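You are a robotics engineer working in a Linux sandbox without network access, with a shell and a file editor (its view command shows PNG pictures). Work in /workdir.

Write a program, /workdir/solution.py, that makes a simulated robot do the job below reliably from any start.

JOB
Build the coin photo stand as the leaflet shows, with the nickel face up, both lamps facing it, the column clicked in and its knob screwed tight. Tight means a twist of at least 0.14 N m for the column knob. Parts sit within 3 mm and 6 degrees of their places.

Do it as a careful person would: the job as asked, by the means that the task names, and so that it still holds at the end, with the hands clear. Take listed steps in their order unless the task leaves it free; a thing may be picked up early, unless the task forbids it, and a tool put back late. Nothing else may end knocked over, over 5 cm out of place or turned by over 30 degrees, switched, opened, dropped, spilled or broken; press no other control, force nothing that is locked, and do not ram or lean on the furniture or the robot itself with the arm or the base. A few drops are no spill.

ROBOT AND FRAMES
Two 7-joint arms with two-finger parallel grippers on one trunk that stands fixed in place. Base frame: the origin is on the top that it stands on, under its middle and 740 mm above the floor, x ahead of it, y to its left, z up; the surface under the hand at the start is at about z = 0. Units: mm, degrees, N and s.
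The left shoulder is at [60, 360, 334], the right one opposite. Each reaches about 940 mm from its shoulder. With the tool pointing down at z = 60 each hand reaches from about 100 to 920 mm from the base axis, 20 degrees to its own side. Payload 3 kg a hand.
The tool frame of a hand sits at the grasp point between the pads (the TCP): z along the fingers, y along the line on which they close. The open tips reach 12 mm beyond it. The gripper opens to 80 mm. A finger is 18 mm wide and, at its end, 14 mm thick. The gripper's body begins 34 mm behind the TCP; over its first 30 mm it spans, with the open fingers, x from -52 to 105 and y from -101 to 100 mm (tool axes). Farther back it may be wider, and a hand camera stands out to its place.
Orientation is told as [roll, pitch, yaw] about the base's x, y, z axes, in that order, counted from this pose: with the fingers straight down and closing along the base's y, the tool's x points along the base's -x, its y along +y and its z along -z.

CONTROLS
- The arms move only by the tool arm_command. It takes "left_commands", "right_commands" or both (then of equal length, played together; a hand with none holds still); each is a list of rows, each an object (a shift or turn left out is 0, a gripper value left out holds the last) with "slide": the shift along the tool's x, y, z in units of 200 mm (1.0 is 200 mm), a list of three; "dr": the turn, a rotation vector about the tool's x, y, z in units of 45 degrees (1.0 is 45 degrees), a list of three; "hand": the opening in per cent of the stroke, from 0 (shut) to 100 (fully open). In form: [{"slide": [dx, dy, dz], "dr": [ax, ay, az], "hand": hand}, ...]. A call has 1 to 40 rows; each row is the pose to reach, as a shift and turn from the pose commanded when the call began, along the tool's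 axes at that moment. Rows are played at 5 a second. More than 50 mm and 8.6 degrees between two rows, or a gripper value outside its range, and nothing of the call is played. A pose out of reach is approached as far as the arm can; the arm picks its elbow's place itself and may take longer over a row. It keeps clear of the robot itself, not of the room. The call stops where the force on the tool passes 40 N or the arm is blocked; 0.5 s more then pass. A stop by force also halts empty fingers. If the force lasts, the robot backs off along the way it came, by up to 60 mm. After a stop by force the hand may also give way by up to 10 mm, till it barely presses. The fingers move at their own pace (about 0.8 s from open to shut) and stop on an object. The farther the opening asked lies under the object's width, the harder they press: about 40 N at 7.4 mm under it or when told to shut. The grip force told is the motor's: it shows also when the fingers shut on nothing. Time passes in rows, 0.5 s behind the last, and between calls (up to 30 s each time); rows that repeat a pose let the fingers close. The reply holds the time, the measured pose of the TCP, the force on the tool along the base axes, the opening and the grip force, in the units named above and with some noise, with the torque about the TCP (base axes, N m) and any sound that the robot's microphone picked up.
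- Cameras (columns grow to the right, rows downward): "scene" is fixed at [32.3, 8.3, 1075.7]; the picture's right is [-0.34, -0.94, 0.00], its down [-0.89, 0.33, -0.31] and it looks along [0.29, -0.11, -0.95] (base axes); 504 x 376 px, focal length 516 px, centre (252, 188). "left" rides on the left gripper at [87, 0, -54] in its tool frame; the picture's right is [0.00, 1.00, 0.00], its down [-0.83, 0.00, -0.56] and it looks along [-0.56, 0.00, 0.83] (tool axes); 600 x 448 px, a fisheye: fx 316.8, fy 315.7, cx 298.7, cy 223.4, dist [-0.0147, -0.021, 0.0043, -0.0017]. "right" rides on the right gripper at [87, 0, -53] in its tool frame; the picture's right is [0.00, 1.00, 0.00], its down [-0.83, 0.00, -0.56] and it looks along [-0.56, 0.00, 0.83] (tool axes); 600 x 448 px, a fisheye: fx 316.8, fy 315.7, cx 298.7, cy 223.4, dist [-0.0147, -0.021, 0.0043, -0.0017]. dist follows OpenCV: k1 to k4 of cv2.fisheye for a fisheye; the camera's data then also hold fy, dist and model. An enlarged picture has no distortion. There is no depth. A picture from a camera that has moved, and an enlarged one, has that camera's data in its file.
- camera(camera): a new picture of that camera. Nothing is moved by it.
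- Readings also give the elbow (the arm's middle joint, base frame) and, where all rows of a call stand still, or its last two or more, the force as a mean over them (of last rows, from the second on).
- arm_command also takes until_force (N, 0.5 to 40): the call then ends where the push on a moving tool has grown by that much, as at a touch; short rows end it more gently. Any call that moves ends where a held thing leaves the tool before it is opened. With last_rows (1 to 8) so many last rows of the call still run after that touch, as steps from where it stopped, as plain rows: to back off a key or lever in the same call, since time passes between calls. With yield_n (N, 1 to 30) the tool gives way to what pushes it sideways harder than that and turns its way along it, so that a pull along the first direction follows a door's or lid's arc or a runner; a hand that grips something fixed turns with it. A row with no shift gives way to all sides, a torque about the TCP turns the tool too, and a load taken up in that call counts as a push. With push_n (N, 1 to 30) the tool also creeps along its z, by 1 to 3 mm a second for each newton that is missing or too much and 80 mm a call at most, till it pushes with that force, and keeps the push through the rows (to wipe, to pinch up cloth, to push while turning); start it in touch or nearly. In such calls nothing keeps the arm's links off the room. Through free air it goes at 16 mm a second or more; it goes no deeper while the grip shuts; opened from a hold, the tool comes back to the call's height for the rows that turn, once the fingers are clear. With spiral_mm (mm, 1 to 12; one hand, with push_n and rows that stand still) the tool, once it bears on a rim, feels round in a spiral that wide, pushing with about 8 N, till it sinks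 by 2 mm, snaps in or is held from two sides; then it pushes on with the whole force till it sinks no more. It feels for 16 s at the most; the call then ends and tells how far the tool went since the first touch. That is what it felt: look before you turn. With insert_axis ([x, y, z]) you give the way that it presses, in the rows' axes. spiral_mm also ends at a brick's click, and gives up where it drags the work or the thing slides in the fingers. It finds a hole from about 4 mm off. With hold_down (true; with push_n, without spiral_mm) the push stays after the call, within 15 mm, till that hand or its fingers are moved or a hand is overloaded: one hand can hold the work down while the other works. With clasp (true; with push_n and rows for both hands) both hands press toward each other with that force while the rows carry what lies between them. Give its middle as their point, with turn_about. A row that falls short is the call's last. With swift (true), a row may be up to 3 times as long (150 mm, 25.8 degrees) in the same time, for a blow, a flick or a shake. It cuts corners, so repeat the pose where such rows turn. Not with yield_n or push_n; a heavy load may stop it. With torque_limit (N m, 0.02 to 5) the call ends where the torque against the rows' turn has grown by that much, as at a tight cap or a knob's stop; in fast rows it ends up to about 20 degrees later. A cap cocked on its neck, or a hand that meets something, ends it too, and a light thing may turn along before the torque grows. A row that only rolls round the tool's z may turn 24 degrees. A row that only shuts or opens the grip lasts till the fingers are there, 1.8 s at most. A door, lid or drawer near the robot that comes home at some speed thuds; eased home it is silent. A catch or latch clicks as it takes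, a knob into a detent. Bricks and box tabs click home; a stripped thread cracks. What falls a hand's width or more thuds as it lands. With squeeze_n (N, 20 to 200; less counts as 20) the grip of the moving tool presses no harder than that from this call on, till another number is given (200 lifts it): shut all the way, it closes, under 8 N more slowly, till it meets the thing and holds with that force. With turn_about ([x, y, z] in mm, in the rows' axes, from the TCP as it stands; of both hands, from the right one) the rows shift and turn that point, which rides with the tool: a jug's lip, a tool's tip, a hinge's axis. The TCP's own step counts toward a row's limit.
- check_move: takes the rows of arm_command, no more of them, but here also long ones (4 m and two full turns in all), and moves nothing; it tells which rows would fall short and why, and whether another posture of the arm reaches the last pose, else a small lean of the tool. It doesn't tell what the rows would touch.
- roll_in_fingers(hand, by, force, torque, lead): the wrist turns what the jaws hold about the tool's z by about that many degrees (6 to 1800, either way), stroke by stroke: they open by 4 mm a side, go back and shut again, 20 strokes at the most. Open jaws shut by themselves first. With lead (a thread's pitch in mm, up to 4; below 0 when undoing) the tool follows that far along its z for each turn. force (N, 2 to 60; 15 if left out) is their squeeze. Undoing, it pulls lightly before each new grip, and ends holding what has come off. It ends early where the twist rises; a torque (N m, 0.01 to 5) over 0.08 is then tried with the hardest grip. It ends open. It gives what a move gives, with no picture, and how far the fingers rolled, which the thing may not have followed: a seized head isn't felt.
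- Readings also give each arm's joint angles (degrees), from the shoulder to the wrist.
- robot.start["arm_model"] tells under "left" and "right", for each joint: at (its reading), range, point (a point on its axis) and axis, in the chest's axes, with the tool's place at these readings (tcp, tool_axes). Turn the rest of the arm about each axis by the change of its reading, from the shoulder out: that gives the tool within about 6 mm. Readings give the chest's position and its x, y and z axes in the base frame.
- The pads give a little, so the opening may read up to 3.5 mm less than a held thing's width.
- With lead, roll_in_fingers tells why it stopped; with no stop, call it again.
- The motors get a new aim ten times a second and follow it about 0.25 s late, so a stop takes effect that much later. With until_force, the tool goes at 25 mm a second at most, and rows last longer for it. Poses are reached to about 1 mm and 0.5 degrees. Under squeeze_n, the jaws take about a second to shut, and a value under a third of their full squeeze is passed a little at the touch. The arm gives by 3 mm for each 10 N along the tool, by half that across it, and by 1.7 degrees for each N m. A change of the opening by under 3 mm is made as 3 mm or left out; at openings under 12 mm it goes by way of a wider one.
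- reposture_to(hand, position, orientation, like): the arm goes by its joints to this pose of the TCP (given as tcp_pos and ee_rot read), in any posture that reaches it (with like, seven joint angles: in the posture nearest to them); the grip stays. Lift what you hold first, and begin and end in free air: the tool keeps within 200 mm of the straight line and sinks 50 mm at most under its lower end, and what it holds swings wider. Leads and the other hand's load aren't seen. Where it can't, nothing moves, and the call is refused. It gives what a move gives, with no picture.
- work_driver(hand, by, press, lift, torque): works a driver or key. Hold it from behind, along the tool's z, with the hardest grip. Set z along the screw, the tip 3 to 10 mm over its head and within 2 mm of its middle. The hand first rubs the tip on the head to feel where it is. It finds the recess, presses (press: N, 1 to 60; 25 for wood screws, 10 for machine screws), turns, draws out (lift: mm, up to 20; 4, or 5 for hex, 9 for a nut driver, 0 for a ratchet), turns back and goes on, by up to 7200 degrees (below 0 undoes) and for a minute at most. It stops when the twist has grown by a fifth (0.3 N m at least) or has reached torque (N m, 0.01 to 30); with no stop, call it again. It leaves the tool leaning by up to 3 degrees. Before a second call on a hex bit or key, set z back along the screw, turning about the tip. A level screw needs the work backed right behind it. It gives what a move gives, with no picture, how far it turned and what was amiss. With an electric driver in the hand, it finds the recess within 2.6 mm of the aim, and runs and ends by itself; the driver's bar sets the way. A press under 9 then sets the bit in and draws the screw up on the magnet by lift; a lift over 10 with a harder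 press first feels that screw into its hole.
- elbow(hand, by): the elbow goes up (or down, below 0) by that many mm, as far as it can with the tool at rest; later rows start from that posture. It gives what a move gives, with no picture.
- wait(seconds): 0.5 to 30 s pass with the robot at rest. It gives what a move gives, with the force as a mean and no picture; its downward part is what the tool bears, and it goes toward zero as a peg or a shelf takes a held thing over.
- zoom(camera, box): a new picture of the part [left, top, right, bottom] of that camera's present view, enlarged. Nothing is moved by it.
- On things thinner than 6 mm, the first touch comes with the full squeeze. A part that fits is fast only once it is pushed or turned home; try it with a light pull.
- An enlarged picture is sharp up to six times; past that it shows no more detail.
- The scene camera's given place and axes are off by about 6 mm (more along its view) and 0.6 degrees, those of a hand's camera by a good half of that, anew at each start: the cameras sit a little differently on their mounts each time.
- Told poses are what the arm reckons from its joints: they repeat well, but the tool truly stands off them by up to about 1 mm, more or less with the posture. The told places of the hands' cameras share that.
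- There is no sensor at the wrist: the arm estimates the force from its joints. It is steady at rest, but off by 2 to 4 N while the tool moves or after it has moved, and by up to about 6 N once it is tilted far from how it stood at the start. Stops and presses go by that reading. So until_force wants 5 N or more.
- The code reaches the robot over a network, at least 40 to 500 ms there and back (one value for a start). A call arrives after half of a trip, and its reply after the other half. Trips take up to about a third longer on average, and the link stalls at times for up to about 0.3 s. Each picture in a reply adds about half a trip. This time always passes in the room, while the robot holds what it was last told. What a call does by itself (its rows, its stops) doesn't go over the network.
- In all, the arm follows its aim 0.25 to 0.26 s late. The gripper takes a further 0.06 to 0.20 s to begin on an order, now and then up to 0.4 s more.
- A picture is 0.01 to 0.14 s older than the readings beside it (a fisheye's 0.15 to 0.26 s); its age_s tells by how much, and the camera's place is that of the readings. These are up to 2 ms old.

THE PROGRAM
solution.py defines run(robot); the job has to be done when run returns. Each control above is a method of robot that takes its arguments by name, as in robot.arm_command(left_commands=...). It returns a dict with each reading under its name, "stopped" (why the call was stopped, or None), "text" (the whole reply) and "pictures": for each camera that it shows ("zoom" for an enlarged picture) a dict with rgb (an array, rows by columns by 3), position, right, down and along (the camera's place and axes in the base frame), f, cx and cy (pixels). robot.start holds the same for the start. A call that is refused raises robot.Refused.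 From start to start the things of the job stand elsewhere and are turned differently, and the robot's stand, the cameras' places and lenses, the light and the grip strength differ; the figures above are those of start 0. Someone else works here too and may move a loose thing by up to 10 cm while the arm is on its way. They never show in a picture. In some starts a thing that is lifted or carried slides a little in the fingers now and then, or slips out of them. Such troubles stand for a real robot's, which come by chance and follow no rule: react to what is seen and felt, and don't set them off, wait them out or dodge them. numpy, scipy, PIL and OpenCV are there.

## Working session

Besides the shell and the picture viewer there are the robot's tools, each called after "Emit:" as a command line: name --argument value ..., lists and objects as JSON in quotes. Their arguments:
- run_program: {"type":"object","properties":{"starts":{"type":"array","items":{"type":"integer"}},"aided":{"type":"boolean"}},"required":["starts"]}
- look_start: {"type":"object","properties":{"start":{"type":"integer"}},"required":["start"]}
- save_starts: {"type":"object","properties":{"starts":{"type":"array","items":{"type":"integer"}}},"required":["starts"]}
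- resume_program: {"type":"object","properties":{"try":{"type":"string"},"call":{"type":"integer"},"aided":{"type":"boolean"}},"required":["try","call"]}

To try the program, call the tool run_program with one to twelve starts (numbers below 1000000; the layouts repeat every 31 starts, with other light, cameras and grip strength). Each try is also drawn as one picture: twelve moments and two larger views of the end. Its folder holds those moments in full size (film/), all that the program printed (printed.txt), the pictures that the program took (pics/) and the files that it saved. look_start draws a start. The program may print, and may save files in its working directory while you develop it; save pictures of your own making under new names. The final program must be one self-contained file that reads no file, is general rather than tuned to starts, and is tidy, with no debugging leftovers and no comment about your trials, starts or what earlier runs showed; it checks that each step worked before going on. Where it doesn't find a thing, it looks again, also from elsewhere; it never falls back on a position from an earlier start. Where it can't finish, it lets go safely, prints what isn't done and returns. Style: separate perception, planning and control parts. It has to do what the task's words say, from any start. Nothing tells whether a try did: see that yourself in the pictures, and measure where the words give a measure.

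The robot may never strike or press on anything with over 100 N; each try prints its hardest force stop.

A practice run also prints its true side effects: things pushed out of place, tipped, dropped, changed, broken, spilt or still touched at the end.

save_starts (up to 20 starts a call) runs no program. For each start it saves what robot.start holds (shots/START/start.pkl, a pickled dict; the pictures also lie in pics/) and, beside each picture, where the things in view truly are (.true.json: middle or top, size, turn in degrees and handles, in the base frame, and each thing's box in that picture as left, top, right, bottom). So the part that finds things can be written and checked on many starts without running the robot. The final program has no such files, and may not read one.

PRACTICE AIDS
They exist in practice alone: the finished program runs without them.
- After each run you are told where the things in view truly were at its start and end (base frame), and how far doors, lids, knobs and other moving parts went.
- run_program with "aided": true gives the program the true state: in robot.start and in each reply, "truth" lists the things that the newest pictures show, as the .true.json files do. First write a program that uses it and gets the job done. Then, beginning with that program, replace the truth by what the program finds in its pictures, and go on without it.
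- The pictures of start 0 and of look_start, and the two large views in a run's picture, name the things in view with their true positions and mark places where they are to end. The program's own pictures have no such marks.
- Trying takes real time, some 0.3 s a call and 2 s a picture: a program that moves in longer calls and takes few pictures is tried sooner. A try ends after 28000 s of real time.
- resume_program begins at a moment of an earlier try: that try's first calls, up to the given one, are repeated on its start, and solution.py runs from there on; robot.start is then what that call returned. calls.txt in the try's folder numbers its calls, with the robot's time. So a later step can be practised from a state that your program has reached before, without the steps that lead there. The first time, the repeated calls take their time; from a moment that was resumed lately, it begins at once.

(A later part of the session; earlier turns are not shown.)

```bash
cd /workdir && cat src/a_geometry.py src/b_shapes.py
```

```text
"""Builds the coin photo stand from its leaflet with two arms and their hand cameras.

The file has five parts: geometry, the shapes of the things, perception, planning and control.
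Lengths are in mm, angles in degrees, poses are 4 x 4 matrices in the robot's base frame.
"""
import itertools
from contextlib import suppress
from dataclasses import dataclass
from functools import cached_property, lru_cache
from typing import NamedTuple

import cv2
import numpy as np
from numpy.linalg import inv as inverse
from scipy import ndimage
from scipy.spatial.transform import Rotation

# ======================================================================================
# Geometry
# ======================================================================================

X, Y, Z = np.eye(3)


def pose(position=(0, 0, 0), rotation=np.eye(3)):
    matrix = np.eye(4)
    matrix[:3, :3], matrix[:3, 3] = rotation, position
    return matrix


def shift(x=0.0, y=0.0, z=0.0):
    return pose((x, y, z))


def turn(axis, degrees=1.0):
    return pose(rotation=cv2.Rodrigues(np.radians(degrees) * np.asarray(axis, float))[0])


def transform(matrix, points):
    return points @ matrix[:3, :3].T + matrix[:3, 3]


def length(vectors):
    return np.sqrt(np.einsum("...i,...i", vectors, vectors))


def unit(vectors):
    return vectors / (length(vectors)[..., None] + 1e-12)


def cross(a, b):
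    return a[..., [1, 2, 0]] * b[..., [2, 0, 1]] - a[..., [2, 0, 1]] * b[..., [1, 2, 0]]


def rotation_vector(matrix):
    return Rotation.from_matrix(matrix[:3, :3]).as_rotvec(degrees=True)


def angle_between(a, b):
    return np.degrees(np.arccos(np.clip(np.sum(unit(a) * unit(b), axis=-1), -1, 1)))


def twist_to_pose(twist):
    """The motion given by a shift and a rotation vector."""
    return shift(*twist[:3]) @ turn(twist[3:])


def pose_to_twist(matrix):
    return np.concatenate([matrix[:3, 3], rotation_vector(matrix)])


def apart(first, second):
    """The largest difference between two poses, in mm or degrees."""
    return np.abs(pose_to_twist(inverse(first) @ second)).max()


def align(start, goal):
    """The smallest rotation that takes one direction into another."""
    return turn(unit(cross(start, goal)), angle_between(start, goal))


def about(point, motion):
    """A motion that is carried out round a point instead of round the origin."""
    return pose(point) @ motion @ pose(-np.asarray(point))


class Prism(NamedTuple):
    """An upright box with half sizes a and b or, without b, a cylinder of radius a."""
    a: float
    b: float | None
    z0: float
    z1: float
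    x: float = 0.0
    y: float = 0.0
    bevel: float = 0.0
    colours: tuple = ()

    def outline(self, step, inset=0.0):
        """Points round the cross-section and the tangents there."""
        if self.b is None:
            count = max(12, int(2 * np.pi * self.a / step))
            angles = np.linspace(0, 2 * np.pi, count, endpoint=False)
            radial = np.stack([np.cos(angles), np.sin(angles), 0 * angles], 1)
            return (self.a - inset) * radial + (self.x, self.y, 0), cross(Z, radial)
        points, tangents = [], []
        for out, reach, along, half in ((X, self.a, Y, self.b), (Y, self.b, X, self.a)):
            steps = spread(-half + 1, half - 1, step)[:, None] * along + (self.x, self.y, 0)
            points += [steps + side * (reach - inset) * out for side in (1, -1)]
            tangents += [np.broadcast_to(along, steps.shape)] * 2
        return np.concatenate(points), np.concatenate(tangents)

    def corners(self, inset=0.0):
        """The corners of the cross-section; for a cylinder, points round it."""
        if self.b is None:
            return self.outline(self.a / 3, inset)[0]
        signs = np.array([(1, 1, 0), (-1, 1, 0), (-1, -1, 0), (1, -1, 0)])
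        return signs * (self.a - inset, self.b - inset, 0) + (self.x, self.y, 0)

    def vertices(self):
        return np.concatenate([self.corners() + z * Z for z in (self.z0, self.z1)])

    def rims(self):
        """Points along the borders of both ends."""
        ring = np.concatenate([self.corners(), self.outline(15)[0]])
        return np.concatenate([ring + z * Z for z in (self.z0, self.z1)])

    def surface(self, step):
        """Points on the faces, about a step apart and clear of the edges."""
        ring = self.outline(step)[0]
        sides = [ring + z * Z for z in spread(self.z0, self.z1, step)]
        ends = np.array([(self.x + x, self.y + y, z) for z in (self.z0, self.z1)
                         for x in spread(-self.a, self.a, step)
                         for y in spread(-(self.b or self.a), self.b or self.a, step)])
        return np.concatenate([*sides, ends[self.distance(ends) < 0.01]])

    def distance(self, points):
        """The signed distance of points from the prism."""
        x, y = np.abs(points[..., 0] - self.x), np.abs(points[..., 1] - self.y)
        dz = np.maximum(self.z0 - points[..., 2], points[..., 2] - self.z1)
        gaps = (np.hypot(x, y) - self.a, dz) if self.b is None else (x - self.a, y - self.b, dz)
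        outside = np.sqrt(sum(np.maximum(gap, 0) ** 2 for gap in gaps))
        return outside + np.minimum(np.maximum.reduce(gaps), 0)

    def chord(self, points, eye):
        """How much of the line from each point to an eye lies inside, as a fraction."""
        x, y, z = (points - (self.x, self.y, (self.z0 + self.z1) / 2)).T
        dx, dy, dz = (eye - points + 1e-7).T
        spans = [(-z / dz, (self.z1 - self.z0) / 2 / abs(dz))]
        if self.b is None:
            square = dx * dx + dy * dy
            middle = -(x * dx + y * dy) / square
            rest = middle * middle - (x * x + y * y - self.a ** 2) / square
            spans.append((middle, np.sqrt(np.maximum(rest, 0))))
        else:
            spans += [(-x / dx, self.a / abs(dx)), (-y / dy, self.b / abs(dy))]
        enter, leave = 0, 1
        for middle, half in spans:
            enter, leave = np.maximum(enter, middle - half), np.minimum(leave, middle + half)
        return np.maximum(leave - enter, 0)


def spread(low, high, step):
    """Evenly spaced values between two limits, about a step apart."""
    count = max(2, round((high - low) / step))
    return low + (np.arange(count) + 0.5) * (high - low) / count


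class Shape:
    """A rigid shape: solid prisms less holes."""

    def __init__(self, solids, holes=(), step=2.5):
        self.solids, self.holes, self.step = solids, holes, step
        self.vertices = np.concatenate([solid.vertices() for solid in solids])
        self.low, self.high = self.vertices.min(0), self.vertices.max(0)
        self.centre = (self.low + self.high) / 2
        self.radius = length(self.vertices - self.centre).max()

    @cached_property
    def lines(self):
        lines = [line for solid in self.solids for line in self._outer_edges(solid)]
        lines += [line for hole in self.holes for line in self._inner_edges(hole)]
        return [np.concatenate(column) for column in zip(*lines)]

    @cached_property
    def skin(self):
        """Points on the faces and, for each, the index of its solid."""
        points = [solid.surface(2 * self.step) for solid in self.solids]
        owners = np.concatenate([np.full(len(some), index) for index, some in enumerate(points)])
        points = np.concatenate(points)
        keep = np.ones(len(points), bool)
        for hole in self.holes:
            keep &= (hole.distance(points) > 0.5) | (owners > 0) & (points[:, 2] < hole.z1 - 1)
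        return points[keep], owners[keep]

    def _outer_edges(self, solid):
        """For each edge of a solid: its sharp corner, the middle of its bevel, its direction."""
        inset = solid.bevel / 2
        sharp, tangents = solid.outline(self.step)
        blunt = solid.outline(self.step, inset)[0]
        lines = [(sharp + z * Z, blunt + (z + way * inset) * Z, tangents)
                 for z, way in ((solid.z0, 1), (solid.z1, -1))]
        if solid.b is not None:
            heights = spread(solid.z0 + 1, solid.z1 - 1, self.step)[:, None] * Z
            lines += [(corner + heights, inner + heights, np.broadcast_to(Z, heights.shape))
                      for corner, inner in zip(solid.corners(), solid.corners(inset))]
        return lines

    def _inner_edges(self, hole):
        """The edges of a hole: its floor and the foot of the bevel round its mouth."""
        wall, tangents = hole.outline(self.step)
        return [(wall + hole.z0 * Z, wall + hole.z0 * Z, tangents),
                (wall + hole.z1 * Z, wall + (hole.z1 - hole.bevel) * Z, tangents)]

    def edges(self, eye):
        """The edge points that can be seen from an eye, and the edges' directions there."""
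        lines = [self.lines]
        for solid in self.solids:
            to_eye = eye[:2] - (solid.x, solid.y)
            if solid.b is None and np.hypot(*to_eye) > solid.a:
                heights = spread(solid.z0 + 1, solid.z1 - 1, self.step)[:, None] * Z
                swing = np.arccos(solid.a / np.hypot(*to_eye))
                for angle in np.arctan2(to_eye[1], to_eye[0]) + (swing * np.array([1, -1])):
                    side = heights + (solid.x + solid.a * np.cos(angle),
                                      solid.y + solid.a * np.sin(angle), 0)
                    lines.append((side, side, np.broadcast_to(Z, side.shape)))
        sharp, blunt, tangents = (np.concatenate(column) for column in zip(*lines))
        seen = ~self.hides(sharp, eye)
        return blunt[seen], tangents[seen]

    def hides(self, points, eye, thickness=0.5):
        inside = sum(solid.chord(points, eye) for solid in self.solids)
        inside = inside - sum(hole.chord(points, eye) for hole in self.holes)
        return inside * length(eye - points) > thickness

    def distance(self, points):
        """The signed distance from the shape with its holes filled."""
        return np.minimum.reduce([solid.distance(points) for solid in self.solids])


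@dataclass(eq=False)
class Body:
    """A shape at a place."""
    shape: Shape
    pose: np.ndarray

    @property
    def centre(self):
        return transform(self.pose, self.shape.centre)

    def distance(self, points):
        return self.shape.distance(transform(inverse(self.pose), points))

    def hides(self, points, eye, thickness=0.5):
        back = inverse(self.pose)
        return self.shape.hides(transform(back, points), transform(back, eye), thickness)


# ======================================================================================
# The things of the job
# ======================================================================================

WOOD, FELT, BLACK, GREY, WHITE, RED, PLUM, BLUE = range(8)
DOWN = turn(Y, 180)


class Grip(NamedTuple):
    """A way to hold a part: from above, at a point of it, closing across a width."""
    point: tuple
    width: float
    heading: float = 0.0
    tilts: tuple = (0, 15, -15, 30, -30)
    cost: float = 0.0


@dataclass(eq=False)
class Kind:
    """A kind of thing: its shape, how it can rest and, for a part, how it is fitted."""
    name: str
    shape: Shape
    symmetry: int = 1           # in how many headings it is the same
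    rests: tuple = (np.eye(4),)
    rare_rests: tuple = ()      # those that it takes only after a fall
    reversible: bool = False    # whether it is the same upside down
    grips: tuple = ()
    seats: tuple = ()           # its places in the frame of the stand's base
    entry: float = 0.0          # the way from the first touch down to the seat
    thread: float = 0.0         # the part of that way which it has to be screwed
    push: float = 20.0          # the most force that it is pushed home with
    squeeze: float = 40.0
    bulk: Shape | None = None   # what to keep clear of, where that is more than the shape

    @property
    def round(self):
        return self.symmetry > 4

    @cached_property
    def paint(self):
        """Points on the faces that don't mirror, with how well each colour suits them."""
        suits = np.zeros((len(self.shape.solids), BLUE + 1))
        for row, solid in zip(suits, self.shape.solids):
            row[list(solid.colours)] = 0.6
            row[list(solid.colours[:1])] = 1
        points, owners = self.shape.skin
        painted = suits[owners].any(1)
        for index, solid in enumerate(self.shape.solids):
            painted &= (owners >= index) | (solid.distance(points) > 0.5)
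        return (points[painted], suits[owners[painted]]) if painted.any() else None

    @cached_property
    def twins(self):
        """The turns about its axis after which it is the same."""
        return [turn(Z, 360 * step / self.symmetry) for step in range(self.symmetry)]


class Thing(Body):
    """A thing of the job at its place."""

    def __init__(self, kind, place):
        super().__init__(kind.shape, place)
        self.kind, self.seat = kind, None
        self.views = []         # those that show it at this place

    @property
    def bulk(self):
        return Body(self.kind.bulk or self.shape, self.pose)

    def at(self, place):
        return Thing(self.kind, place)


ROUND = 24
UPRIGHT, ON_SIDE, ON_HEAD = np.eye(4), turn(X, 90), turn(X, 180)
STEEP = (0, *(side * tilt for tilt in (15, 30, 45, 60, 75, 90) for side in (1, -1)))

BASE = Kind("base", Shape(
    [Prism(100, 85, 0, 24, bevel=0.8, colours=(GREY, BLACK)),
     Prism(22, 22, 24, 40, 0, 55, 0.8, (GREY, BLACK))],
    [Prism(10.3, 10.3, 6, 40, 0, 55, 1.2), Prism(24.5, None, 18, 24, 0, -22, 1.0),
     Prism(4.3, 10.3, 10, 24, 66, -22, 1.0), Prism(4.3, 10.3, 10, 24, -66, -22, 1.0)], step=4))

STAGE = Kind(
    "coin stage",
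    Shape([Prism(24, None, 0, 20, bevel=1.0, colours=(BLACK, GREY)),
           Prism(15.4, None, 16, 16.1, colours=(PLUM,))],
          [Prism(15.5, None, 16, 20, bevel=1.2)]),
    ROUND, (UPRIGHT,), (ON_SIDE, ON_HEAD), grips=(Grip((0, 0, 20), 48, tilts=STEEP),),
    seats=(shift(0, -22, 18),), entry=6)

CAPSULE = Kind(
    "nickel capsule",
    Shape([Prism(15, None, 0, 10, bevel=0.3, colours=(WHITE, WOOD))],
          [Prism(10.5, None, 9.6, 10)], step=2),
    ROUND, (UPRIGHT,), (ON_SIDE,), grips=(Grip((0, 0, 16.6), 30, tilts=STEEP),),
    seats=(shift(0, -22, 34),), entry=4, squeeze=25)

TUBE = Kind(
    "diffuser tube",
    Shape([Prism(28, None, 0, 40, colours=(WHITE, WOOD, GREY))], [Prism(24.8, None, 0, 40, bevel=1)]),
    ROUND, (UPRIGHT,), (ON_SIDE,), True, (Grip((0, 0, 30), 56, tilts=STEEP),),
    seats=(shift(0, -22, 24),), entry=14, squeeze=20)

LAMP = Kind(
    "lamp",
    Shape([Prism(18, 8, 14, 72, bevel=1.0, colours=(BLACK,)), Prism(10, 4, 0, 14),
           Prism(15.5, 0.2, 26, 68, 0, 8.2, colours=(WHITE, WOOD))]),
    1, (UPRIGHT, ON_SIDE, turn(X, -90), turn(Y, 90), turn(Y, -90)), (ON_HEAD,),
    grips=tuple(Grip((0, 0, 57), width, heading, STEEP)
                for width, heading in ((16, 0), (16, 180), (36, 90), (36, 270))),
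    seats=(shift(66, -22, 10) @ turn(Z, 90), shift(-66, -22, 10) @ turn(Z, -90)), entry=14, push=30,
    squeeze=60)

COLUMN = Kind(
    "column", Shape([Prism(10, 10, 0, 130, bevel=0.6), Prism(2.9, None, 130, 143)]),
    4, (UPRIGHT,), (ON_SIDE,), grips=(Grip((0, 0, 116), 20, tilts=STEEP),),
    seats=(shift(0, 55, 6),), entry=34, push=30, squeeze=70)

SPACER = Kind(
    "spacer",
    Shape([Prism(16, 16, 0, 75, colours=(BLUE, BLACK))], [Prism(10.5, 10.5, 0, 75, bevel=1.2)]),
    4, (UPRIGHT, ON_SIDE), (), True, (Grip((0, 0, 77), 32), Grip((0, 0, 61), 32, tilts=STEEP)),
    seats=(shift(0, 55, 40),), entry=96)

ARM = Kind(
    "camera arm",
    Shape([Prism(22, 60, 0, 20, colours=(RED, PLUM))],
          [Prism(10.5, 10.5, 0, 20, 0, 40, 1.0), Prism(16.8, None, 0, 20, 0, -37, 1.0)]),
    1, (UPRIGHT,), (turn(Y, 90),), True,
    tuple(Grip((0, y, 15), 44, heading, cost=cost)
          for y, cost in ((22, 0), (38, 1), (4, 1)) for heading in (90, 270)),
    seats=(shift(0, 15, 115),), entry=21)

KNOB = Kind(
    "knob",
    Shape([Prism(16.9, None, 0, 15.5, colours=(BLACK,)), Prism(16, None, 15.5, 18, colours=(BLACK,))],
          step=2),
    ROUND, (UPRIGHT,), (ON_SIDE,), grips=(Grip((0, 0, 15), 34, tilts=STEEP),),
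    seats=(shift(0, 55, 135),), entry=14, thread=7)

CAMERA = Kind(
    "macro camera",
    Shape([Prism(16, None, 0, 45, bevel=0.6, colours=(BLACK,)),
           Prism(20, None, 45, 53, colours=(BLACK,)), Prism(20.1, None, 53, 67),
           Prism(20, None, 67, 78, colours=(BLACK,)), Prism(17, None, 78, 81, colours=(BLACK, GREY))]),
    ROUND, (UPRIGHT, turn(X, 85)), (ON_HEAD,), grips=(Grip((0, 0, 64), 40, tilts=STEEP),),
    seats=(shift(0, -22, 89),), entry=46)

STEPS = (STAGE, CAPSULE, TUBE, LAMP, LAMP, COLUMN, SPACER, ARM, KNOB, CAMERA)

BOARD_TOP = 8.0
COLUMN_HOLDER = shift(-65, 70, BOARD_TOP)


def board(name, a, b, holders, holes=()):
    """A parts board: felt with a wooden rim, and holders on it."""
    return Kind(name, Shape([Prism(a - 4, b - 4, 0, BOARD_TOP, colours=(FELT,)), *holders], holes, 5),
                bulk=Shape([Prism(a, b, 0, BOARD_TOP), *holders]))


STAGE_BOARD = board("stage parts board", 105, 110,
                    [Prism(16.5, 10.5, BOARD_TOP, 22.5, -50, y, colours=(WOOD,)) for y in (5, 70)])
CAMERA_BOARD = board("camera parts board", 110, 120, [Prism(17, 17, BOARD_TOP, 28, -65, 70, colours=(WOOD,))],
                     [Prism(10.8, 10.8, BOARD_TOP, 28, -65, 70)])
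LEAFLET = Kind("leaflet", Shape([Prism(210, 0.5, 0, 297, colours=(WHITE, GREY))], step=8),
               rests=(turn(X, -27),), bulk=Shape([Prism(214, 88, 0, 301, 0, 84)]))
SURROUNDINGS = Kind("surroundings", Shape([Prism(100, None, 0, 20)], step=20))
NEAREST_WALL = -585.0

ROBOT_FEET = Body(Shape([Prism(125, 105, 0, 140, 25, side * 360) for side in (1, -1)]
                        + [Prism(50, 45, 0, 1100)]), np.eye(4))
PALM = Shape([Prism(20, 12.6, -60, -34, 0, y) for y in spread(-101, 101, 25)])
WRIST = Shape([Prism(30, 101, -100, -60), Prism(18, 18, -84, -43, 94), Prism(30, 18, -100, -64, 56),
               Prism(46, None, -160, -100), Prism(30, 92, -145, -100)])


def fingers(opening):
    return Shape([prism for side in (1, -1) for prism in (
        Prism(9, 7, -8, 12, 0, side * (opening / 2 + 7)),
        Prism(11, 14.5, -34, -8, 0, side * (opening / 2 + 14.5)))])
```

```bash
cd /workdir && cat src/f_kin.py src/h_control.py
```

```text
# ======================================================================================
# Planning: the arms' kinematics
# ======================================================================================

SIDES = {"left": 1, "right": -1}
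JOINT_AXES = (2, 1, 2, 1, 2, 1, 2)
LINKS = np.array([(0, 0, 0), (0, 0, 0), (0, 0, 316), (82.5, 0, 0), (-82.5, 0, 384), (0, 0, 0), (-88, 0, 0)])
TOOL_LENGTH = 207.0
JOINT_LOW = np.array([-164, -99, -164, 6, -164, -33, -209.0])
JOINT_HIGH = np.array([164, 99, 164, 174, 164, 179, 119.0])
PARKED = np.array([0, -35, 0, 105, 0, 110, -45.0])
READY = np.array([0, -25, 0, 135, 0, 70, -45.0])
CAMERA_MOUNT = shift(87, 0, -54) @ turn(Y, -34.2) @ turn(Z, 90)
# Balls that cover an arm: the joint that carries each, its centre there and its radius.
ARM_BALLS = ((2, (0, 0, -70), 62), (2, (0, 0, 0), 62), (3, (0, 55, 0), 68), (3, (0, -55, 0), 68),
             (3, (-82, 0, 70), 62), (3, (-82, 0, 160), 62), (3, (-82, 0, 240), 75),
             (4, (0, 50, -80), 58), (4, (0, -50, -80), 58), (4, (0, 65, 0), 64), (4, (0, -65, 0), 64),
             (5, (-45, 0, 0), 70), (6, (0, 0, -5), 62))
BALL_RADII = np.array([radius for _, _, radius in ARM_BALLS], float)


def shoulder(side):
    return np.array([60, 360 * SIDES[side], 334.0])


def spins(axis, angles):
    """Rotations about a coordinate axis by angles in radians."""
    first, second = (axis + 1) % 3, (axis + 2) % 3
    matrices = np.zeros((len(angles), 3, 3))
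    matrices[:, axis, axis] = 1
    matrices[:, first, first] = matrices[:, second, second] = np.cos(angles)
    matrices[:, second, first], matrices[:, first, second] = np.sin(angles), -np.sin(angles)
    return matrices


def forward(side, postures):
    """For each posture, the tool's pose and the centres of the balls that cover the arm."""
    angles = np.radians(np.atleast_2d(postures))
    angles[:, ::2] *= -SIDES[side]
    place, axes, frames = shoulder(side), np.eye(3), []
    for axis, link, angle in zip(JOINT_AXES, LINKS, angles.T):
        place, axes = place + axes @ link, axes @ spins(axis, angle)
        frames.append((place, axes))
    tools = np.tile(np.eye(4), (len(angles), 1, 1))
    tools[:, :3, :3], tools[:, :3, 3] = axes, place + TOOL_LENGTH * axes[:, :, 2]
    return tools, np.stack([frames[joint][0] + frames[joint][1] @ centre for joint, centre, _ in ARM_BALLS], 1)


def postures_for(side, tool, last_joint=np.arange(-204, 116, 4.0)):
    """The postures that reach a tool pose, solved in closed form for each angle of the last joint."""
    mirror = np.array([1, -SIDES[side], 1])
    axes, place = tool[:3, :3] * mirror * mirror[:, None], (tool[:3, 3] - shoulder(side)) * mirror
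    q7 = np.radians(last_joint)
    hand = axes @ spins(2, -q7)
    wrist = place - TOOL_LENGTH * axes[:, 2] - hand @ LINKS[6]
    upper, lower = LINKS[2] + LINKS[3], LINKS[4]
    found = []
    with np.errstate(invalid="ignore"):
        bend = (length(wrist) ** 2 - upper @ upper - lower @ lower) / (2 * length(upper) * length(lower))
        q4 = np.arccos(bend) + np.radians(angle_between(upper, lower))
        in_forearm, in_hand = upper @ spins(1, q4) + lower, np.einsum("nji,nj->ni", hand, wrist)
        swing = np.arccos(in_forearm[:, 2] / np.hypot(in_hand[:, 0], in_hand[:, 2]))
        for q6 in np.array([swing, -swing]) - np.arctan2(in_hand[:, 0], in_hand[:, 2]):
            in_wrist = np.einsum("nij,nj->ni", spins(1, q6), in_hand)
            q5 = np.arctan2(in_forearm[:, 1], in_forearm[:, 0]) - np.arctan2(in_wrist[:, 1], in_wrist[:, 0])
            arm = hand @ spins(1, -q6) @ spins(2, -q5) @ spins(1, -q4)
            for sign in (1, -1):
                q1 = np.arctan2(sign * arm[:, 1, 2], sign * arm[:, 0, 2])
                q3 = np.arctan2(sign * arm[:, 2, 1], -sign * arm[:, 2, 0])
                angles = np.degrees([q1, sign * np.arccos(arm[:, 2, 2]), q3, q4, q5, q6])
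                found.append(np.vstack([(angles + 180) % 360 - 180, last_joint]).T)
    found = np.concatenate(found)
    return found[np.all((found > JOINT_LOW + 4) & (found < JOINT_HIGH - 4), axis=1)]


def posture_near(side, tool, posture):
    """The posture for a tool pose that is nearest to a given one, or None."""
    found = postures_for(side, tool, posture[6] + np.arange(-40, 40.1, 1))
    return found[length(found - posture).argmin()] if len(found) else None


def strain(postures):
    """How unwelcome postures are: twisted, near the joints' stops or nearly stretched."""
    room = np.minimum(postures - JOINT_LOW, JOINT_HIGH - postures)
    return ((postures[:, 2] / 70) ** 2 + (postures[:, 4] / 120) ** 2 + (postures[:, 0] / 120) ** 2
            + (np.maximum(0, 22 - room) ** 2).sum(1) / 120 + np.maximum(0, 55 - postures[:, 3]) / 10)


# ======================================================================================
# Control: one arm
# ======================================================================================

STROKE = 80.0
FAST, SLOW, CREEP = 30.0, 5.0, 2.0      # mm for each row of a move


class Setback(Exception):
    """A step did not go as planned."""


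class NoWay(Setback):
    """An arm can't get to a place."""


class Misplaced(Setback):
    """A thing is not where it was."""

    def __init__(self, thing):
        super().__init__(f"the {thing.kind.name} is not where it was")
        self.thing = thing


class Arm:
    """An arm with its gripper and its camera."""

    def __init__(self, robot, side, world):
        self.robot, self.side, self.world = robot, side, world
        self.mount_error = np.eye(4)
        self.held = self.hold = self.width = None       # the part in the fingers, its pose there, its width
        self.commanded, self.heard = np.eye(4), ""
        self.read(robot.start)

    def read(self, reply):
        """Takes in a reply's readings and notices a part that has left the fingers."""
        def value(name):
            return np.array(reply[f"{self.side}_{name}"], float)

        rotation = Rotation.from_euler("xyz", value("ee_rot"), degrees=True).as_matrix()
        self.tool = pose(value("tcp_pos"), rotation) @ DOWN
        self.opening, self.stopped, self.text = float(value("gripper_width")), reply["stopped"], reply["text"]
        self.world.postures[self.side] = self.posture = value("joint angles")
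        self.heard += " ".join(line for line in self.text.splitlines() if line.startswith("heard"))
        if apart(self.commanded, self.tool) > 2:
            self.commanded = self.tool
        if self.held:
            part, self.held.pose = self.held, self.tool @ self.hold
            if self.opening < self.width - 6:
                self.held = None
                raise Misplaced(part)

    def command(self, rows, **options):
        self.read(self.robot.arm_command(**{f"{self.side}_commands": rows}, **options))

    def rest(self, seconds):
        self.read(self.robot.wait(seconds=seconds))

    def rows_for(self, tools):
        steps = [pose_to_twist(inverse(self.commanded) @ tool) for tool in tools]
        return [{"slide": list(step[:3] / 200), "dr": list(step[3:] / 45)} for step in steps]

    def follow(self, tools, **options):
        """Moves the tool through poses that lie close together; returns whether nothing stopped it."""
        rows, self.commanded = self.rows_for(tools), tools[-1]
        self.command(rows, **options)
        if not self.stopped and apart(self.tool, tools[-1]) > 4:
            raise NoWay("the arm falls short")
        return not self.stopped

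    def move(self, goal, pace=FAST, **options):
        """Moves the tool along a straight line; returns whether nothing stopped it."""
        start = self.commanded
        twist = pose_to_twist(inverse(start) @ goal)
        count = int(max(length(twist[:3]) / pace, length(twist[3:]) / min(pace, 6))) + 1
        line = [start @ twist_to_pose(twist * (index + 1) / count) for index in range(count)]
        if all(self.follow(line[first:first + 40], **options) for first in range(0, count, 40)):
            return True
        done = (inverse(start) @ self.tool)[:3, 3] @ twist[:3] / (twist[:3] @ twist[:3] + 1e-9)
        self.commanded = start @ twist_to_pose(twist * np.clip(done, 0, 1))
        self.rest(0.5)
        return False

    def go(self, goal, pace=FAST):
        """A straight move that is to meet nothing."""
        if not self.move(goal, pace):
            raise Setback("the hand met something")

    def travel(self, tool, like):
        """Goes round the obstacles to a tool pose, in the posture that is nearest to a given one."""
        goal, refused = posture_near(self.side, tool, like), []
        load = self.held and Body(self.held.shape, self.hold)
        obstacles = self.world.obstacles(self.side, self.held, parked=False)
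        for _ in range(0 if goal is None else 8):
            route = Router(self.side, self.posture, goal, self.opening, load, obstacles, refused).plan()
            if route is None:
                break
            try:
                for posture in waypoints(self.side, route):
                    self.take_posture(posture)
                return
            except self.robot.Refused:
                if not self.steer(posture, obstacles):
                    refused.append(posture)
                elif apart(self.tool, tool) < 4:
                    return
        raise NoWay("the arm finds no way there")

    def steer(self, posture, obstacles):
        """Leads only the tool along the way to a posture; returns whether it got there."""
        tools = tool_path(self.side, self.posture, posture)
        verdict = self.robot.check_move(**{f"{self.side}_commands": self.rows_for(tools[::-2][::-1])})
        if "fall short" in verdict["text"]:
            return False
        room = min(15, arm_room(self.side, self.posture, obstacles)[0] - 5)
        for first in range(0, len(tools), 4):
            if not self.follow(tools[first:first + 4]):
                raise Setback("the arm met something")
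            if arm_room(self.side, self.posture, obstacles)[0] < room:
                return False
        return True

    def take_posture(self, posture):
        tool = forward(self.side, posture)[0][0]
        angles = Rotation.from_matrix((tool @ DOWN)[:3, :3]).as_euler("xyz", degrees=True)
        reply = self.robot.reposture_to(hand=self.side, position=list(tool[:3, 3]), orientation=list(angles),
                                        like=list(posture))
        self.commanded = tool
        self.read(reply)
        if self.stopped:
            self.rest(1)
            raise Setback("the arm met something")

    def park(self):
        if np.abs(self.posture - PARKED).max() > 8:
            self.travel(forward(self.side, PARKED)[0][0], PARKED)

    def open(self, opening):
        self.held = None
        self.command([{"hand": 100 * min(opening / STROKE, 1)}])

    def take(self, part, width):
        """Shuts the fingers on a part."""
        self.command([{"hand": 0}] * 4, squeeze_n=part.kind.squeeze)
        if not -4.5 < self.opening - width < 2.5:
            raise Setback(f"the fingers did not close on the {part.kind.name}")
        self.held, self.hold, self.width = part, inverse(self.tool) @ part.pose, self.opening

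    def press(self, force, rows, **options):
        """Pushes straight down."""
        self.commanded = np.eye(4)
        self.command([{}] * min(rows, 40), push_n=force, insert_axis=list(-self.tool[2, :3]), **options)

    def screw(self, torque, lead):
        """Turns what the fingers hold, for a while or till it is tight."""
        self.held, self.commanded = None, np.eye(4)
        self.read(self.robot.roll_in_fingers(hand=self.side, by=1800, force=20, torque=torque, lead=lead))

    def look(self, *details):
        """A wide view, and an enlarged one of each detail, which is a point and a radius."""
        self.rest(0.5)
        hand = [Body(fingers(self.opening), self.tool), Body(PALM, self.tool)]
        wide = View(self.robot.camera(camera=self.side)["pictures"][self.side], self.mount_error, hand)
        views = [wide]
        for point, radius in details:
            middle = wide.project(point)
            half = max(30, radius * wide.focal[0] / length(point - wide.pose[:3, 3]))
            corners = np.clip([middle - half, middle + half], 0, wide.size)
            if np.all(corners[1] - corners[0] > 30):
                reply = self.robot.zoom(camera=self.side, box=[int(value) for value in corners.flat])
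                views.append(View(reply["pictures"]["zoom"], self.mount_error, hand))
        return views
```

```bash
cd /workdir && cat src/g_plan.py
```

```text
# ======================================================================================
# Planning: free space, grasps and routes
# ======================================================================================

NEAR = 25.0
EITHER = dict.fromkeys(SIDES, 0)        # the arms that may be used, each with its cost
APPROACH = 30.0
# The room above the table that may be taken by anything, and by a loose part.
HIGH_LAYER, LOW_LAYER = (Body(Shape([Prism(400, 900, 0, height, 530)]), np.eye(4)) for height in (268, 160))


@lru_cache
def hand_points(opening):
    """Points on the hand in the tool frame, and the room that each should keep."""
    parts = ((fingers(opening), 6, 0.0), (PALM, 11, 1.5), (WRIST, 20, 8))
    points = [np.concatenate([np.concatenate([solid.surface(step), solid.rims()]) for solid in shape.solids])
              for shape, step, _ in parts]
    return np.concatenate(points), np.concatenate([np.full(len(some), room)
                                                   for some, (_, _, room) in zip(points, parts)])


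def way_out(tool):
    """The direction, as near to upward as can be, in which open fingers leave a part."""
    return unit(Z - tool[2, 1] * tool[:3, 1])


def raised(tool, height):
    return shift(z=height) @ tool


class Grasp(NamedTuple):
    side: str
    tool: np.ndarray
    posture: np.ndarray
    opening: float
    cost: float


class Transfer(NamedTuple):
    """Taking a part up and bringing it to a goal, which is a seat or a place to set it down."""
    pick: Grasp
    place: Grasp
    grip: Grip
    goal: np.ndarray
    seat: np.ndarray | None
    cost: float

    @property
    def hold(self):
        """The part's pose in the tool frame."""
        return inverse(self.place.tool) @ self.goal


class World:
    """What stands where, and how much room that leaves."""

    def __init__(self):
        self.things = []
        self.postures = {side: PARKED for side in SIDES}
        self.wall = NEAREST_WALL
        self.unexplored = [HIGH_LAYER]
        self.failures = []          # the grasps that failed in the present step, each with its penalty

    def the(self, kind):
        return next(thing for thing in self.things if thing.kind is kind)

    def count(self, kind):
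        return sum(thing.kind is kind for thing in self.things)

    def loose_parts(self):
        return [thing for thing in self.things if thing.kind.seats and thing.seat is None]

    def forget(self, thing):
        self.things.remove(thing)

    def add(self, thing):
        self.things.append(thing)
        if thing.kind is BASE:
            for part in self.things:
                if part.seat is not None:
                    part.pose = thing.pose @ part.seat

    def move_base(self, place):
        """Gives the base a new pose; the parts on it go along."""
        base = self.the(BASE)
        motion = place @ inverse(base.pose)
        for thing in self.things:
            if thing is base or thing.seat is not None:
                thing.pose = motion @ thing.pose

    def doubt(self, grasp):
        """The cost of a grasp for being like others that have failed."""
        return sum(penalty for failed, penalty in self.failures
                   if failed.side == grasp.side and apart(failed.tool, grasp.tool) < 12)

    def blockers(self, *ignore):
        return [thing.bulk for thing in self.things if thing not in ignore]

    def obstacles(self, side, *ignore, parked=True):
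        other = next(name for name in SIDES if name != side)
        arm = arm_body(other, tuple(PARKED if parked else self.postures[other]))
        return [*room_bodies(self.wall), *self.unexplored, arm, *self.blockers(*ignore)]

    def seat_pose(self, seat):
        return self.the(BASE).pose @ seat


@lru_cache
def room_bodies(wall):
    """The table, the walls, the shelf and the robot's fixed parts."""
    prisms = [Prism(2000, 2000, -200, 0), Prism(200, 2000, 0, 2000, 970), Prism(200, 2000, 715, 2000, 700),
              Prism(2000, 200, 0, 2000, 0, wall - 200),
              *(Prism(80, None, 0, 400, *shoulder(side)[:2]) for side in SIDES), *ROBOT_FEET.shape.solids]
    return [Body(Shape([prism]), np.eye(4)) for prism in prisms]


@lru_cache
def arm_body(side, posture):
    tools, balls = forward(side, posture)
    centres, radii = [*balls[0], transform(tools[0], -60 * Z)], [*BALL_RADII, 115]
    return Body(Shape([Prism(radius, None, z - radius, z + radius, x, y)
                       for (x, y, z), radius in zip(centres, radii)]), np.eye(4))


def gaps(points, rooms, obstacles):
    """For each obstacle and each set of points, the least spare room, up to NEAR."""
    spare = np.full((len(obstacles), len(points)), NEAR)
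    reach = rooms.max() + NEAR
    low, high = points.min((0, 1)) - reach, points.max((0, 1)) + reach
    for row, body in zip(spare, obstacles):
        corners = transform(body.pose, body.shape.vertices)
        first, last = corners.min(0), corners.max(0)
        if np.all(first < high) and np.all(last > low):
            near = (points > first - reach) & (points < last + reach)
            sets, members = np.nonzero(near[..., 0] & near[..., 1] & near[..., 2])
            np.minimum.at(row, sets, body.distance(points[sets, members]) - rooms[members])
    return spare


def crowding(tools, opening, obstacles):
    """The cost of the hand's nearness to obstacles at these tool poses; infinite where it touches."""
    points, rooms = hand_points(round(opening))
    spare = gaps(np.array([transform(tool, points) for tool in tools]), rooms, obstacles).min(1)
    return np.inf if spare.min() < 0 else (np.maximum(0, 1 - spare / 9) ** 2).sum() * 3


def arm_room(side, postures, obstacles):
    """The least room round an arm's links in each posture."""
    return gaps(forward(side, postures)[1], BALL_RADII, obstacles).min(0)


def best_posture(side, tool, ends, obstacles, start=None):
    """The best posture at a tool pose from which the arm also gets to the poses `ends`, and its cost."""
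    found = postures_for(side, tool)
    costs = strain(found) + (0 if start is None else np.abs(found - start).max(1) / 90)
    order = np.argsort(costs)[:60:2]
    if len(order) == 0:
        return None, np.inf
    for index in order[arm_room(side, found[order], obstacles) > 18][:6]:
        others = [posture_near(side, end, found[index]) for end in ends]
        if all(other is not None and np.abs(other - found[index]).max() < 45
               and arm_room(side, other, obstacles) > 10 for other in others):
            return found[index], costs[index] + strain(np.array([found[index], *others])).max() / 2
    return None, np.inf


def grasps_at(tool, width, rise, obstacles, sides):
    """For each arm that can, the grasp at a tool pose which it can enter and leave from above."""
    if tool[2, 2] > -0.2 or abs(tool[2, 1]) > 0.6:
        return []
    sweep = [pose(step * way_out(tool)) @ tool for step in (0, 15, 35, 65)]
    cost, opening = np.inf, width
    for spare, extra in ((13, 0), (7, 1.5)):
        if cost > 2 + extra:
            cost, opening = min((cost, opening),
                                (extra + crowding(sweep, width + spare, obstacles[sides[0]]), width + spare))
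    if cost == np.inf:
        return []
    cost += (angle_between(tool[:3, 2], -Z) / 35) ** 2
    found = [(side, *best_posture(side, tool, [raised(tool, rise)], obstacles[side])) for side in sides]
    return [Grasp(side, tool, posture, opening, cost + effort) for side, posture, effort in found
            if posture is not None]


@lru_cache
def holds(kind):
    """The ways to hold a kind of part, the best first: cost, grip and tool pose in the part's frame."""
    found = []
    for grip in kind.grips:
        pad = np.array([(x, grip.width / 2, z) for x in spread(-9, 9, 1) for z in spread(-8, 12, 1)])
        for tilt in grip.tilts:
            for back in (0, 5, 10, 14) if abs(tilt) >= 30 else (0,):
                tool = pose(grip.point) @ turn(Z, grip.heading) @ DOWN @ turn(Y, tilt) @ shift(z=-back)
                touched = transform(tool, pad)[kind.shape.distance(transform(tool, pad)) < 0.7]
                if len(touched) >= 36 and not (kind.round and min(touched[:, 0].max(), -touched[:, 0].min()) < 3):
                    found.append((grip.cost + min(abs(tilt), 30) / 6 + back / 5, grip, tool))
    return sorted(found, key=lambda hold: hold[0])


def picks(world, part, grip, hold, sides):
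    """For each arm that can, its best grasp of a part in a given hold."""
    obstacles = {side: world.obstacles(side) for side in sides}
    found = [grasp._replace(cost=grasp.cost + sides[grasp.side] + world.doubt(grasp)) for place in same_poses(part)
             for grasp in grasps_at(place @ hold, grip.width, 90, obstacles, list(sides))]
    return {grasp.side: grasp for grasp in sorted(found, key=lambda grasp: -grasp.cost) if grasp.cost < np.inf}


def best_place(world, part, goals, grip, hold, side, rise):
    """The best grasp for letting a part go at one of the goals, and that goal."""
    found = [(grasp._replace(cost=grasp.cost + world.doubt(grasp)), goal) for goal in goals for grasp in grasps_at(
        goal @ hold, grip.width, rise, {side: [*world.obstacles(side, part), Body(part.shape, goal)]}, [side])]
    return min(found, key=lambda entry: entry[0].cost, default=(None, None))


def plan_fitting(world, part, sides, limit):
    """The best transfer of a part straight to a free seat, if one costs less than the limit."""
    kind, best = part.kind, None
    seats = [seat for seat in kind.seats if not any(thing.seat is seat for thing in world.things)]
    for cost, grip, hold in holds(kind):
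        camera_below = hold[2, 0] < -0.6
        if cost >= limit or camera_below or kind is KNOB and hold[2, 2] > -0.999:
            continue
        for side, pick in picks(world, part, grip, hold, sides).items():
            for seat in seats if cost + pick.cost < limit else ():
                goals = [world.seat_pose(seat) @ twin for twin in kind.twins]
                place, goal = best_place(world, part, goals, grip, hold, side, kind.entry + 45)
                if place and cost + pick.cost + place.cost < limit:
                    limit = cost + pick.cost + place.cost
                    best = Transfer(pick, place, grip, goal, seat, limit)
    return best


def free_spots(world, part):
    """Places on the table or on a board where a part may be set down, the best first."""
    grid = np.array([(x, y, 0.0) for x in range(170, 620, 20) for y in range(-520, 340, 20)])
    boards = [thing for thing in world.things if thing.kind in (STAGE_BOARD, CAMERA_BOARD)]
    for board in boards:
        inset = np.abs(transform(inverse(board.pose), grid)[:, :2]) - board.shape.high[:2]
        grid[inset.max(1) < -25, 2] = BOARD_TOP
    others = [body for body in world.obstacles("left", part) if body.shape.high[2] > 0]
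    low, high = (np.min([body.distance(grid + z * Z) for body in others], 0) for z in (4, 60))
    on_board = grid[:, 2] > 0
    holders = [Body(Shape(board.shape.solids[1:]), board.pose) for board in boards]
    low[on_board] = np.min([body.distance(grid[on_board] + 4 * Z)
                            for body in (*holders, *world.blockers(part, *boards))], 0)
    worth = (np.minimum(low, 70) + np.minimum(high, 110) - length(grid - world.the(BASE).centre) / 8
             - np.maximum(0, 280 - grid[:, 0]))
    spots = []
    for index in np.argsort(-worth):
        if low[index] > 42 and all(length(grid[index] - spot) > 55 for spot in spots):
            spots.append(grid[index])
    return spots[:14]


def plan_setting_down(world, part, sides, rest, is_useful, first_will_do=False):
    """The best transfer that sets a part down in a given way of resting, at a useful place."""
    kind, best, limit = part.kind, None, np.inf
    spots = free_spots(world, part)
    for cost, grip, hold in holds(kind):
        for side, pick in picks(world, part, grip, hold, sides).items() if cost + 4 < limit else ():
            for rank, spot in enumerate(spots):
                so_far = cost + pick.cost + rank / 3
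                if so_far + 2 >= limit:
                    break
                goals = [resting(kind, turn(Z, heading) @ rest, spot, spot[2]) for heading in range(0, 360, 30)]
                place, goal = best_place(world, part, goals, grip, hold, side, 60)
                if place and so_far + place.cost < limit:
                    now, part.pose = part.pose, goal
                    if is_useful():
                        limit = so_far + place.cost
                        best = Transfer(pick, place, grip, goal, None, limit)
                    part.pose = now
                    if best and first_will_do:
                        return best
    return best


def plan_transfer(world, part, sides):
    """A part goes straight to its seat if a good grasp allows it; else it is first stood up or moved."""
    def fitting(arms=EITHER, limit=20):
        return plan_fitting(world, part, arms, limit)

    def standing(arms=EITHER):
        return plan_setting_down(world, part, arms, UPRIGHT, fitting)

    kind = part.kind
    height = abs(part.pose[2, 2]) if kind.reversible else part.pose[2, 2]
    lying = min((kind.rests + kind.rare_rests)[1:], key=lambda rest: abs(rest[2, 2]) - rest[2, :2] @ part.pose[2, :2])
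    return (height > -0.3 and (fitting(sides) or standing(sides))
            or height < 0.7 and plan_setting_down(world, part, sides, lying, standing, True)
            or fitting(sides, np.inf))


def plan_look(world, side, start, thing, earlier=()):
    """Tool poses and postures from which a hand's camera sees a thing well, the best first."""
    obstacles, blockers = world.obstacles(side), world.blockers(thing)
    points = thing.shape.lines[1][thin_out(len(thing.shape.lines[1]), 80)]
    points = transform(thing.pose, points[points[:, 2] > 2])
    options = []
    for heading, slant, distance in itertools.product(range(0, 360, 30), (12, 36), (140, 200, 290)):
        tool = turn(Z, heading) @ DOWN @ turn(Y, 24 - slant)
        sight = tool[:3, :3] @ turn(Y, -24)[:3, 2]
        eye = thing.centre - (distance + thing.shape.radius) * sight
        tool[:3, 3] = eye - tool[:3, :3] @ CAMERA_MOUNT[:3, 3]
        hidden = np.any([body.hides(points, eye) for body in blockers], 0).mean()
        alike = sum(max(0, 1 - angle_between(sight, view.pose[:3, 2]) / 50) for view in earlier)
        edge_on = 1 - abs(sight @ thing.pose[:3, 1]) if thing.kind is LAMP else 0
        options.append((8 * hidden + 5 * alike + 5 * edge_on + distance / 70 - slant / 30, tool))
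    found = []
    for cost, tool in sorted(options, key=lambda option: option[0]):
        if len(found) < 6 and spare_room(tool[None], 80, None, obstacles).min() > 16:
            posture, effort = best_posture(side, tool, [], obstacles, start)
            found += [] if posture is None else [(cost + effort, tool, posture)]
    return [option[1:] for option in sorted(found, key=lambda option: option[0])]


def spare_room(tools, opening, load, obstacles):
    """The least room round the hand and its load, a body in the tool frame, at each tool pose."""
    points, rooms = hand_points(round(opening))
    if load is not None:
        carried = np.concatenate([solid.rims() for solid in load.shape.solids] + [load.shape.skin[0][::3]])
        points = np.concatenate([points, transform(load.pose, carried)])
        rooms = np.concatenate([rooms, np.zeros(len(carried))])
    placed = points @ tools[:, :3, :3].transpose(0, 2, 1) + tools[:, None, :3, 3]
    return gaps(placed, rooms, obstacles).min(0)


class Router:
    """Finds a way for an arm from one posture to another, as straight moves of its joints."""

    def __init__(self, side, start, goal, opening, load, obstacles, refused=()):
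        self.side, self.ends, self.refused = side, np.array([start, goal]), refused
        self.opening, self.load, self.obstacles = opening, load, obstacles
        self.room_at_ends = self.room(self.ends)

    def room(self, postures):
        hand = spare_room(forward(self.side, postures)[0], self.opening, self.load, self.obstacles)
        return np.minimum(hand, arm_room(self.side, postures, self.obstacles) + 8)

    def is_free(self, route):
        """Whether a route keeps its distance; near an end that is tight it may keep less."""
        for first, last in zip(route, route[1:]):
            steps = np.linspace(first, last, int(np.abs(last - first).max() / 2.5) + 2)
            from_ends = np.abs(steps[:, None] - self.ends).max(2)
            needed = np.minimum(20, (self.room_at_ends + 0.4 * from_ends).min(1) - 2)
            if (any(np.abs(steps - posture).max(1).min() < 5 for posture in self.refused)
                    or any(np.any(self.room(steps[some]) < needed[some]) for some in (np.s_[::5], np.s_[:]))):
                return False
        return True

    def exits(self, posture):
        """The free ways from a posture straight up, the shortest first."""
        tool = forward(self.side, posture)[0][0]
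        higher = (posture_near(self.side, raised(tool, height), posture) for height in (60, 130, 210))
        return [[posture], *([posture, end] for end in higher if end is not None and self.is_free([posture, end]))]

    def plan(self):
        if self.room_at_ends[1] < -3:
            return None
        if self.is_free(self.ends):
            return list(self.ends)
        ups, downs = (self.exits(end) for end in self.ends)
        middle = self.ends.mean(0)
        for between in ([], [np.r_[middle[0], READY[1:6], middle[6]]], [np.r_[READY[:6], middle[6]]]):
            for up, down in sorted(itertools.product(range(len(ups)), range(len(downs))), key=sum):
                if self.is_free([ups[up][-1], *between, downs[down][-1]]):
                    return ups[up] + between + downs[down][::-1]
        route = self.grow(ups, downs)
        return route and self.shorten(route)

    def grow(self, ups, downs):
        """Grows branches from both ends in random directions till two of them can be joined."""
        chance, middle = np.random.default_rng(0), self.ends.mean(0)
        for attempt in range(400):
            mine, theirs = (ups, downs) if attempt % 2 else (downs, ups)
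            aim = np.clip(middle + chance.normal(0, 15 + attempt / 8, 7), JOINT_LOW + 10, JOINT_HIGH - 10)
            branch = min(mine, key=lambda branch: length(branch[-1] - aim))
            aim = branch[-1] + (aim - branch[-1]) * min(1, 50 / length(aim - branch[-1]))
            tool = forward(self.side, aim)[0][0]
            if tool[2, 2] < -0.3 and tool[2, 3] < 650 and self.is_free([branch[-1], aim]):
                mine.append([*branch, aim])
                other = min(theirs, key=lambda branch: length(branch[-1] - aim))
                if self.is_free([aim, other[-1]]):
                    return mine[-1] + other[::-1] if mine is ups else other + mine[-1][::-1]
        return None

    def shorten(self, route):
        short = route[:1]
        while len(route) > 1:
            skip = next(index for index in range(len(route) - 1, 0, -1)
                        if index == 1 or self.is_free([route[0], route[index]]))
            route = route[skip:]
            short.append(route[0])
        return short


def waypoints(side, route):
    """A route's postures and enough between them to keep each move short."""
    for first, last in zip(route, route[1:]):
        ends = forward(side, np.array([first, last]))[0][:, :3, 3]
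        count = int(max(np.abs(last - first)[:6].max() / 50, abs(last - first)[6] / 100, length(ends[1] - ends[0]) / 300))
        yield from np.linspace(first, last, count + 2)[1:]


def tool_path(side, first, last):
    """The tool's poses, each a short step apart, on the straight move of the joints between two postures."""
    tools = forward(side, np.linspace(first, last, 200))[0]
    path = [tools[0]]
    for tool in tools:
        twist = pose_to_twist(inverse(path[-1]) @ tool)
        if length(twist[:3]) > 20 or length(twist[3:]) > 5:
            path.append(tool)
    return [*path[1:], tools[-1]]
```

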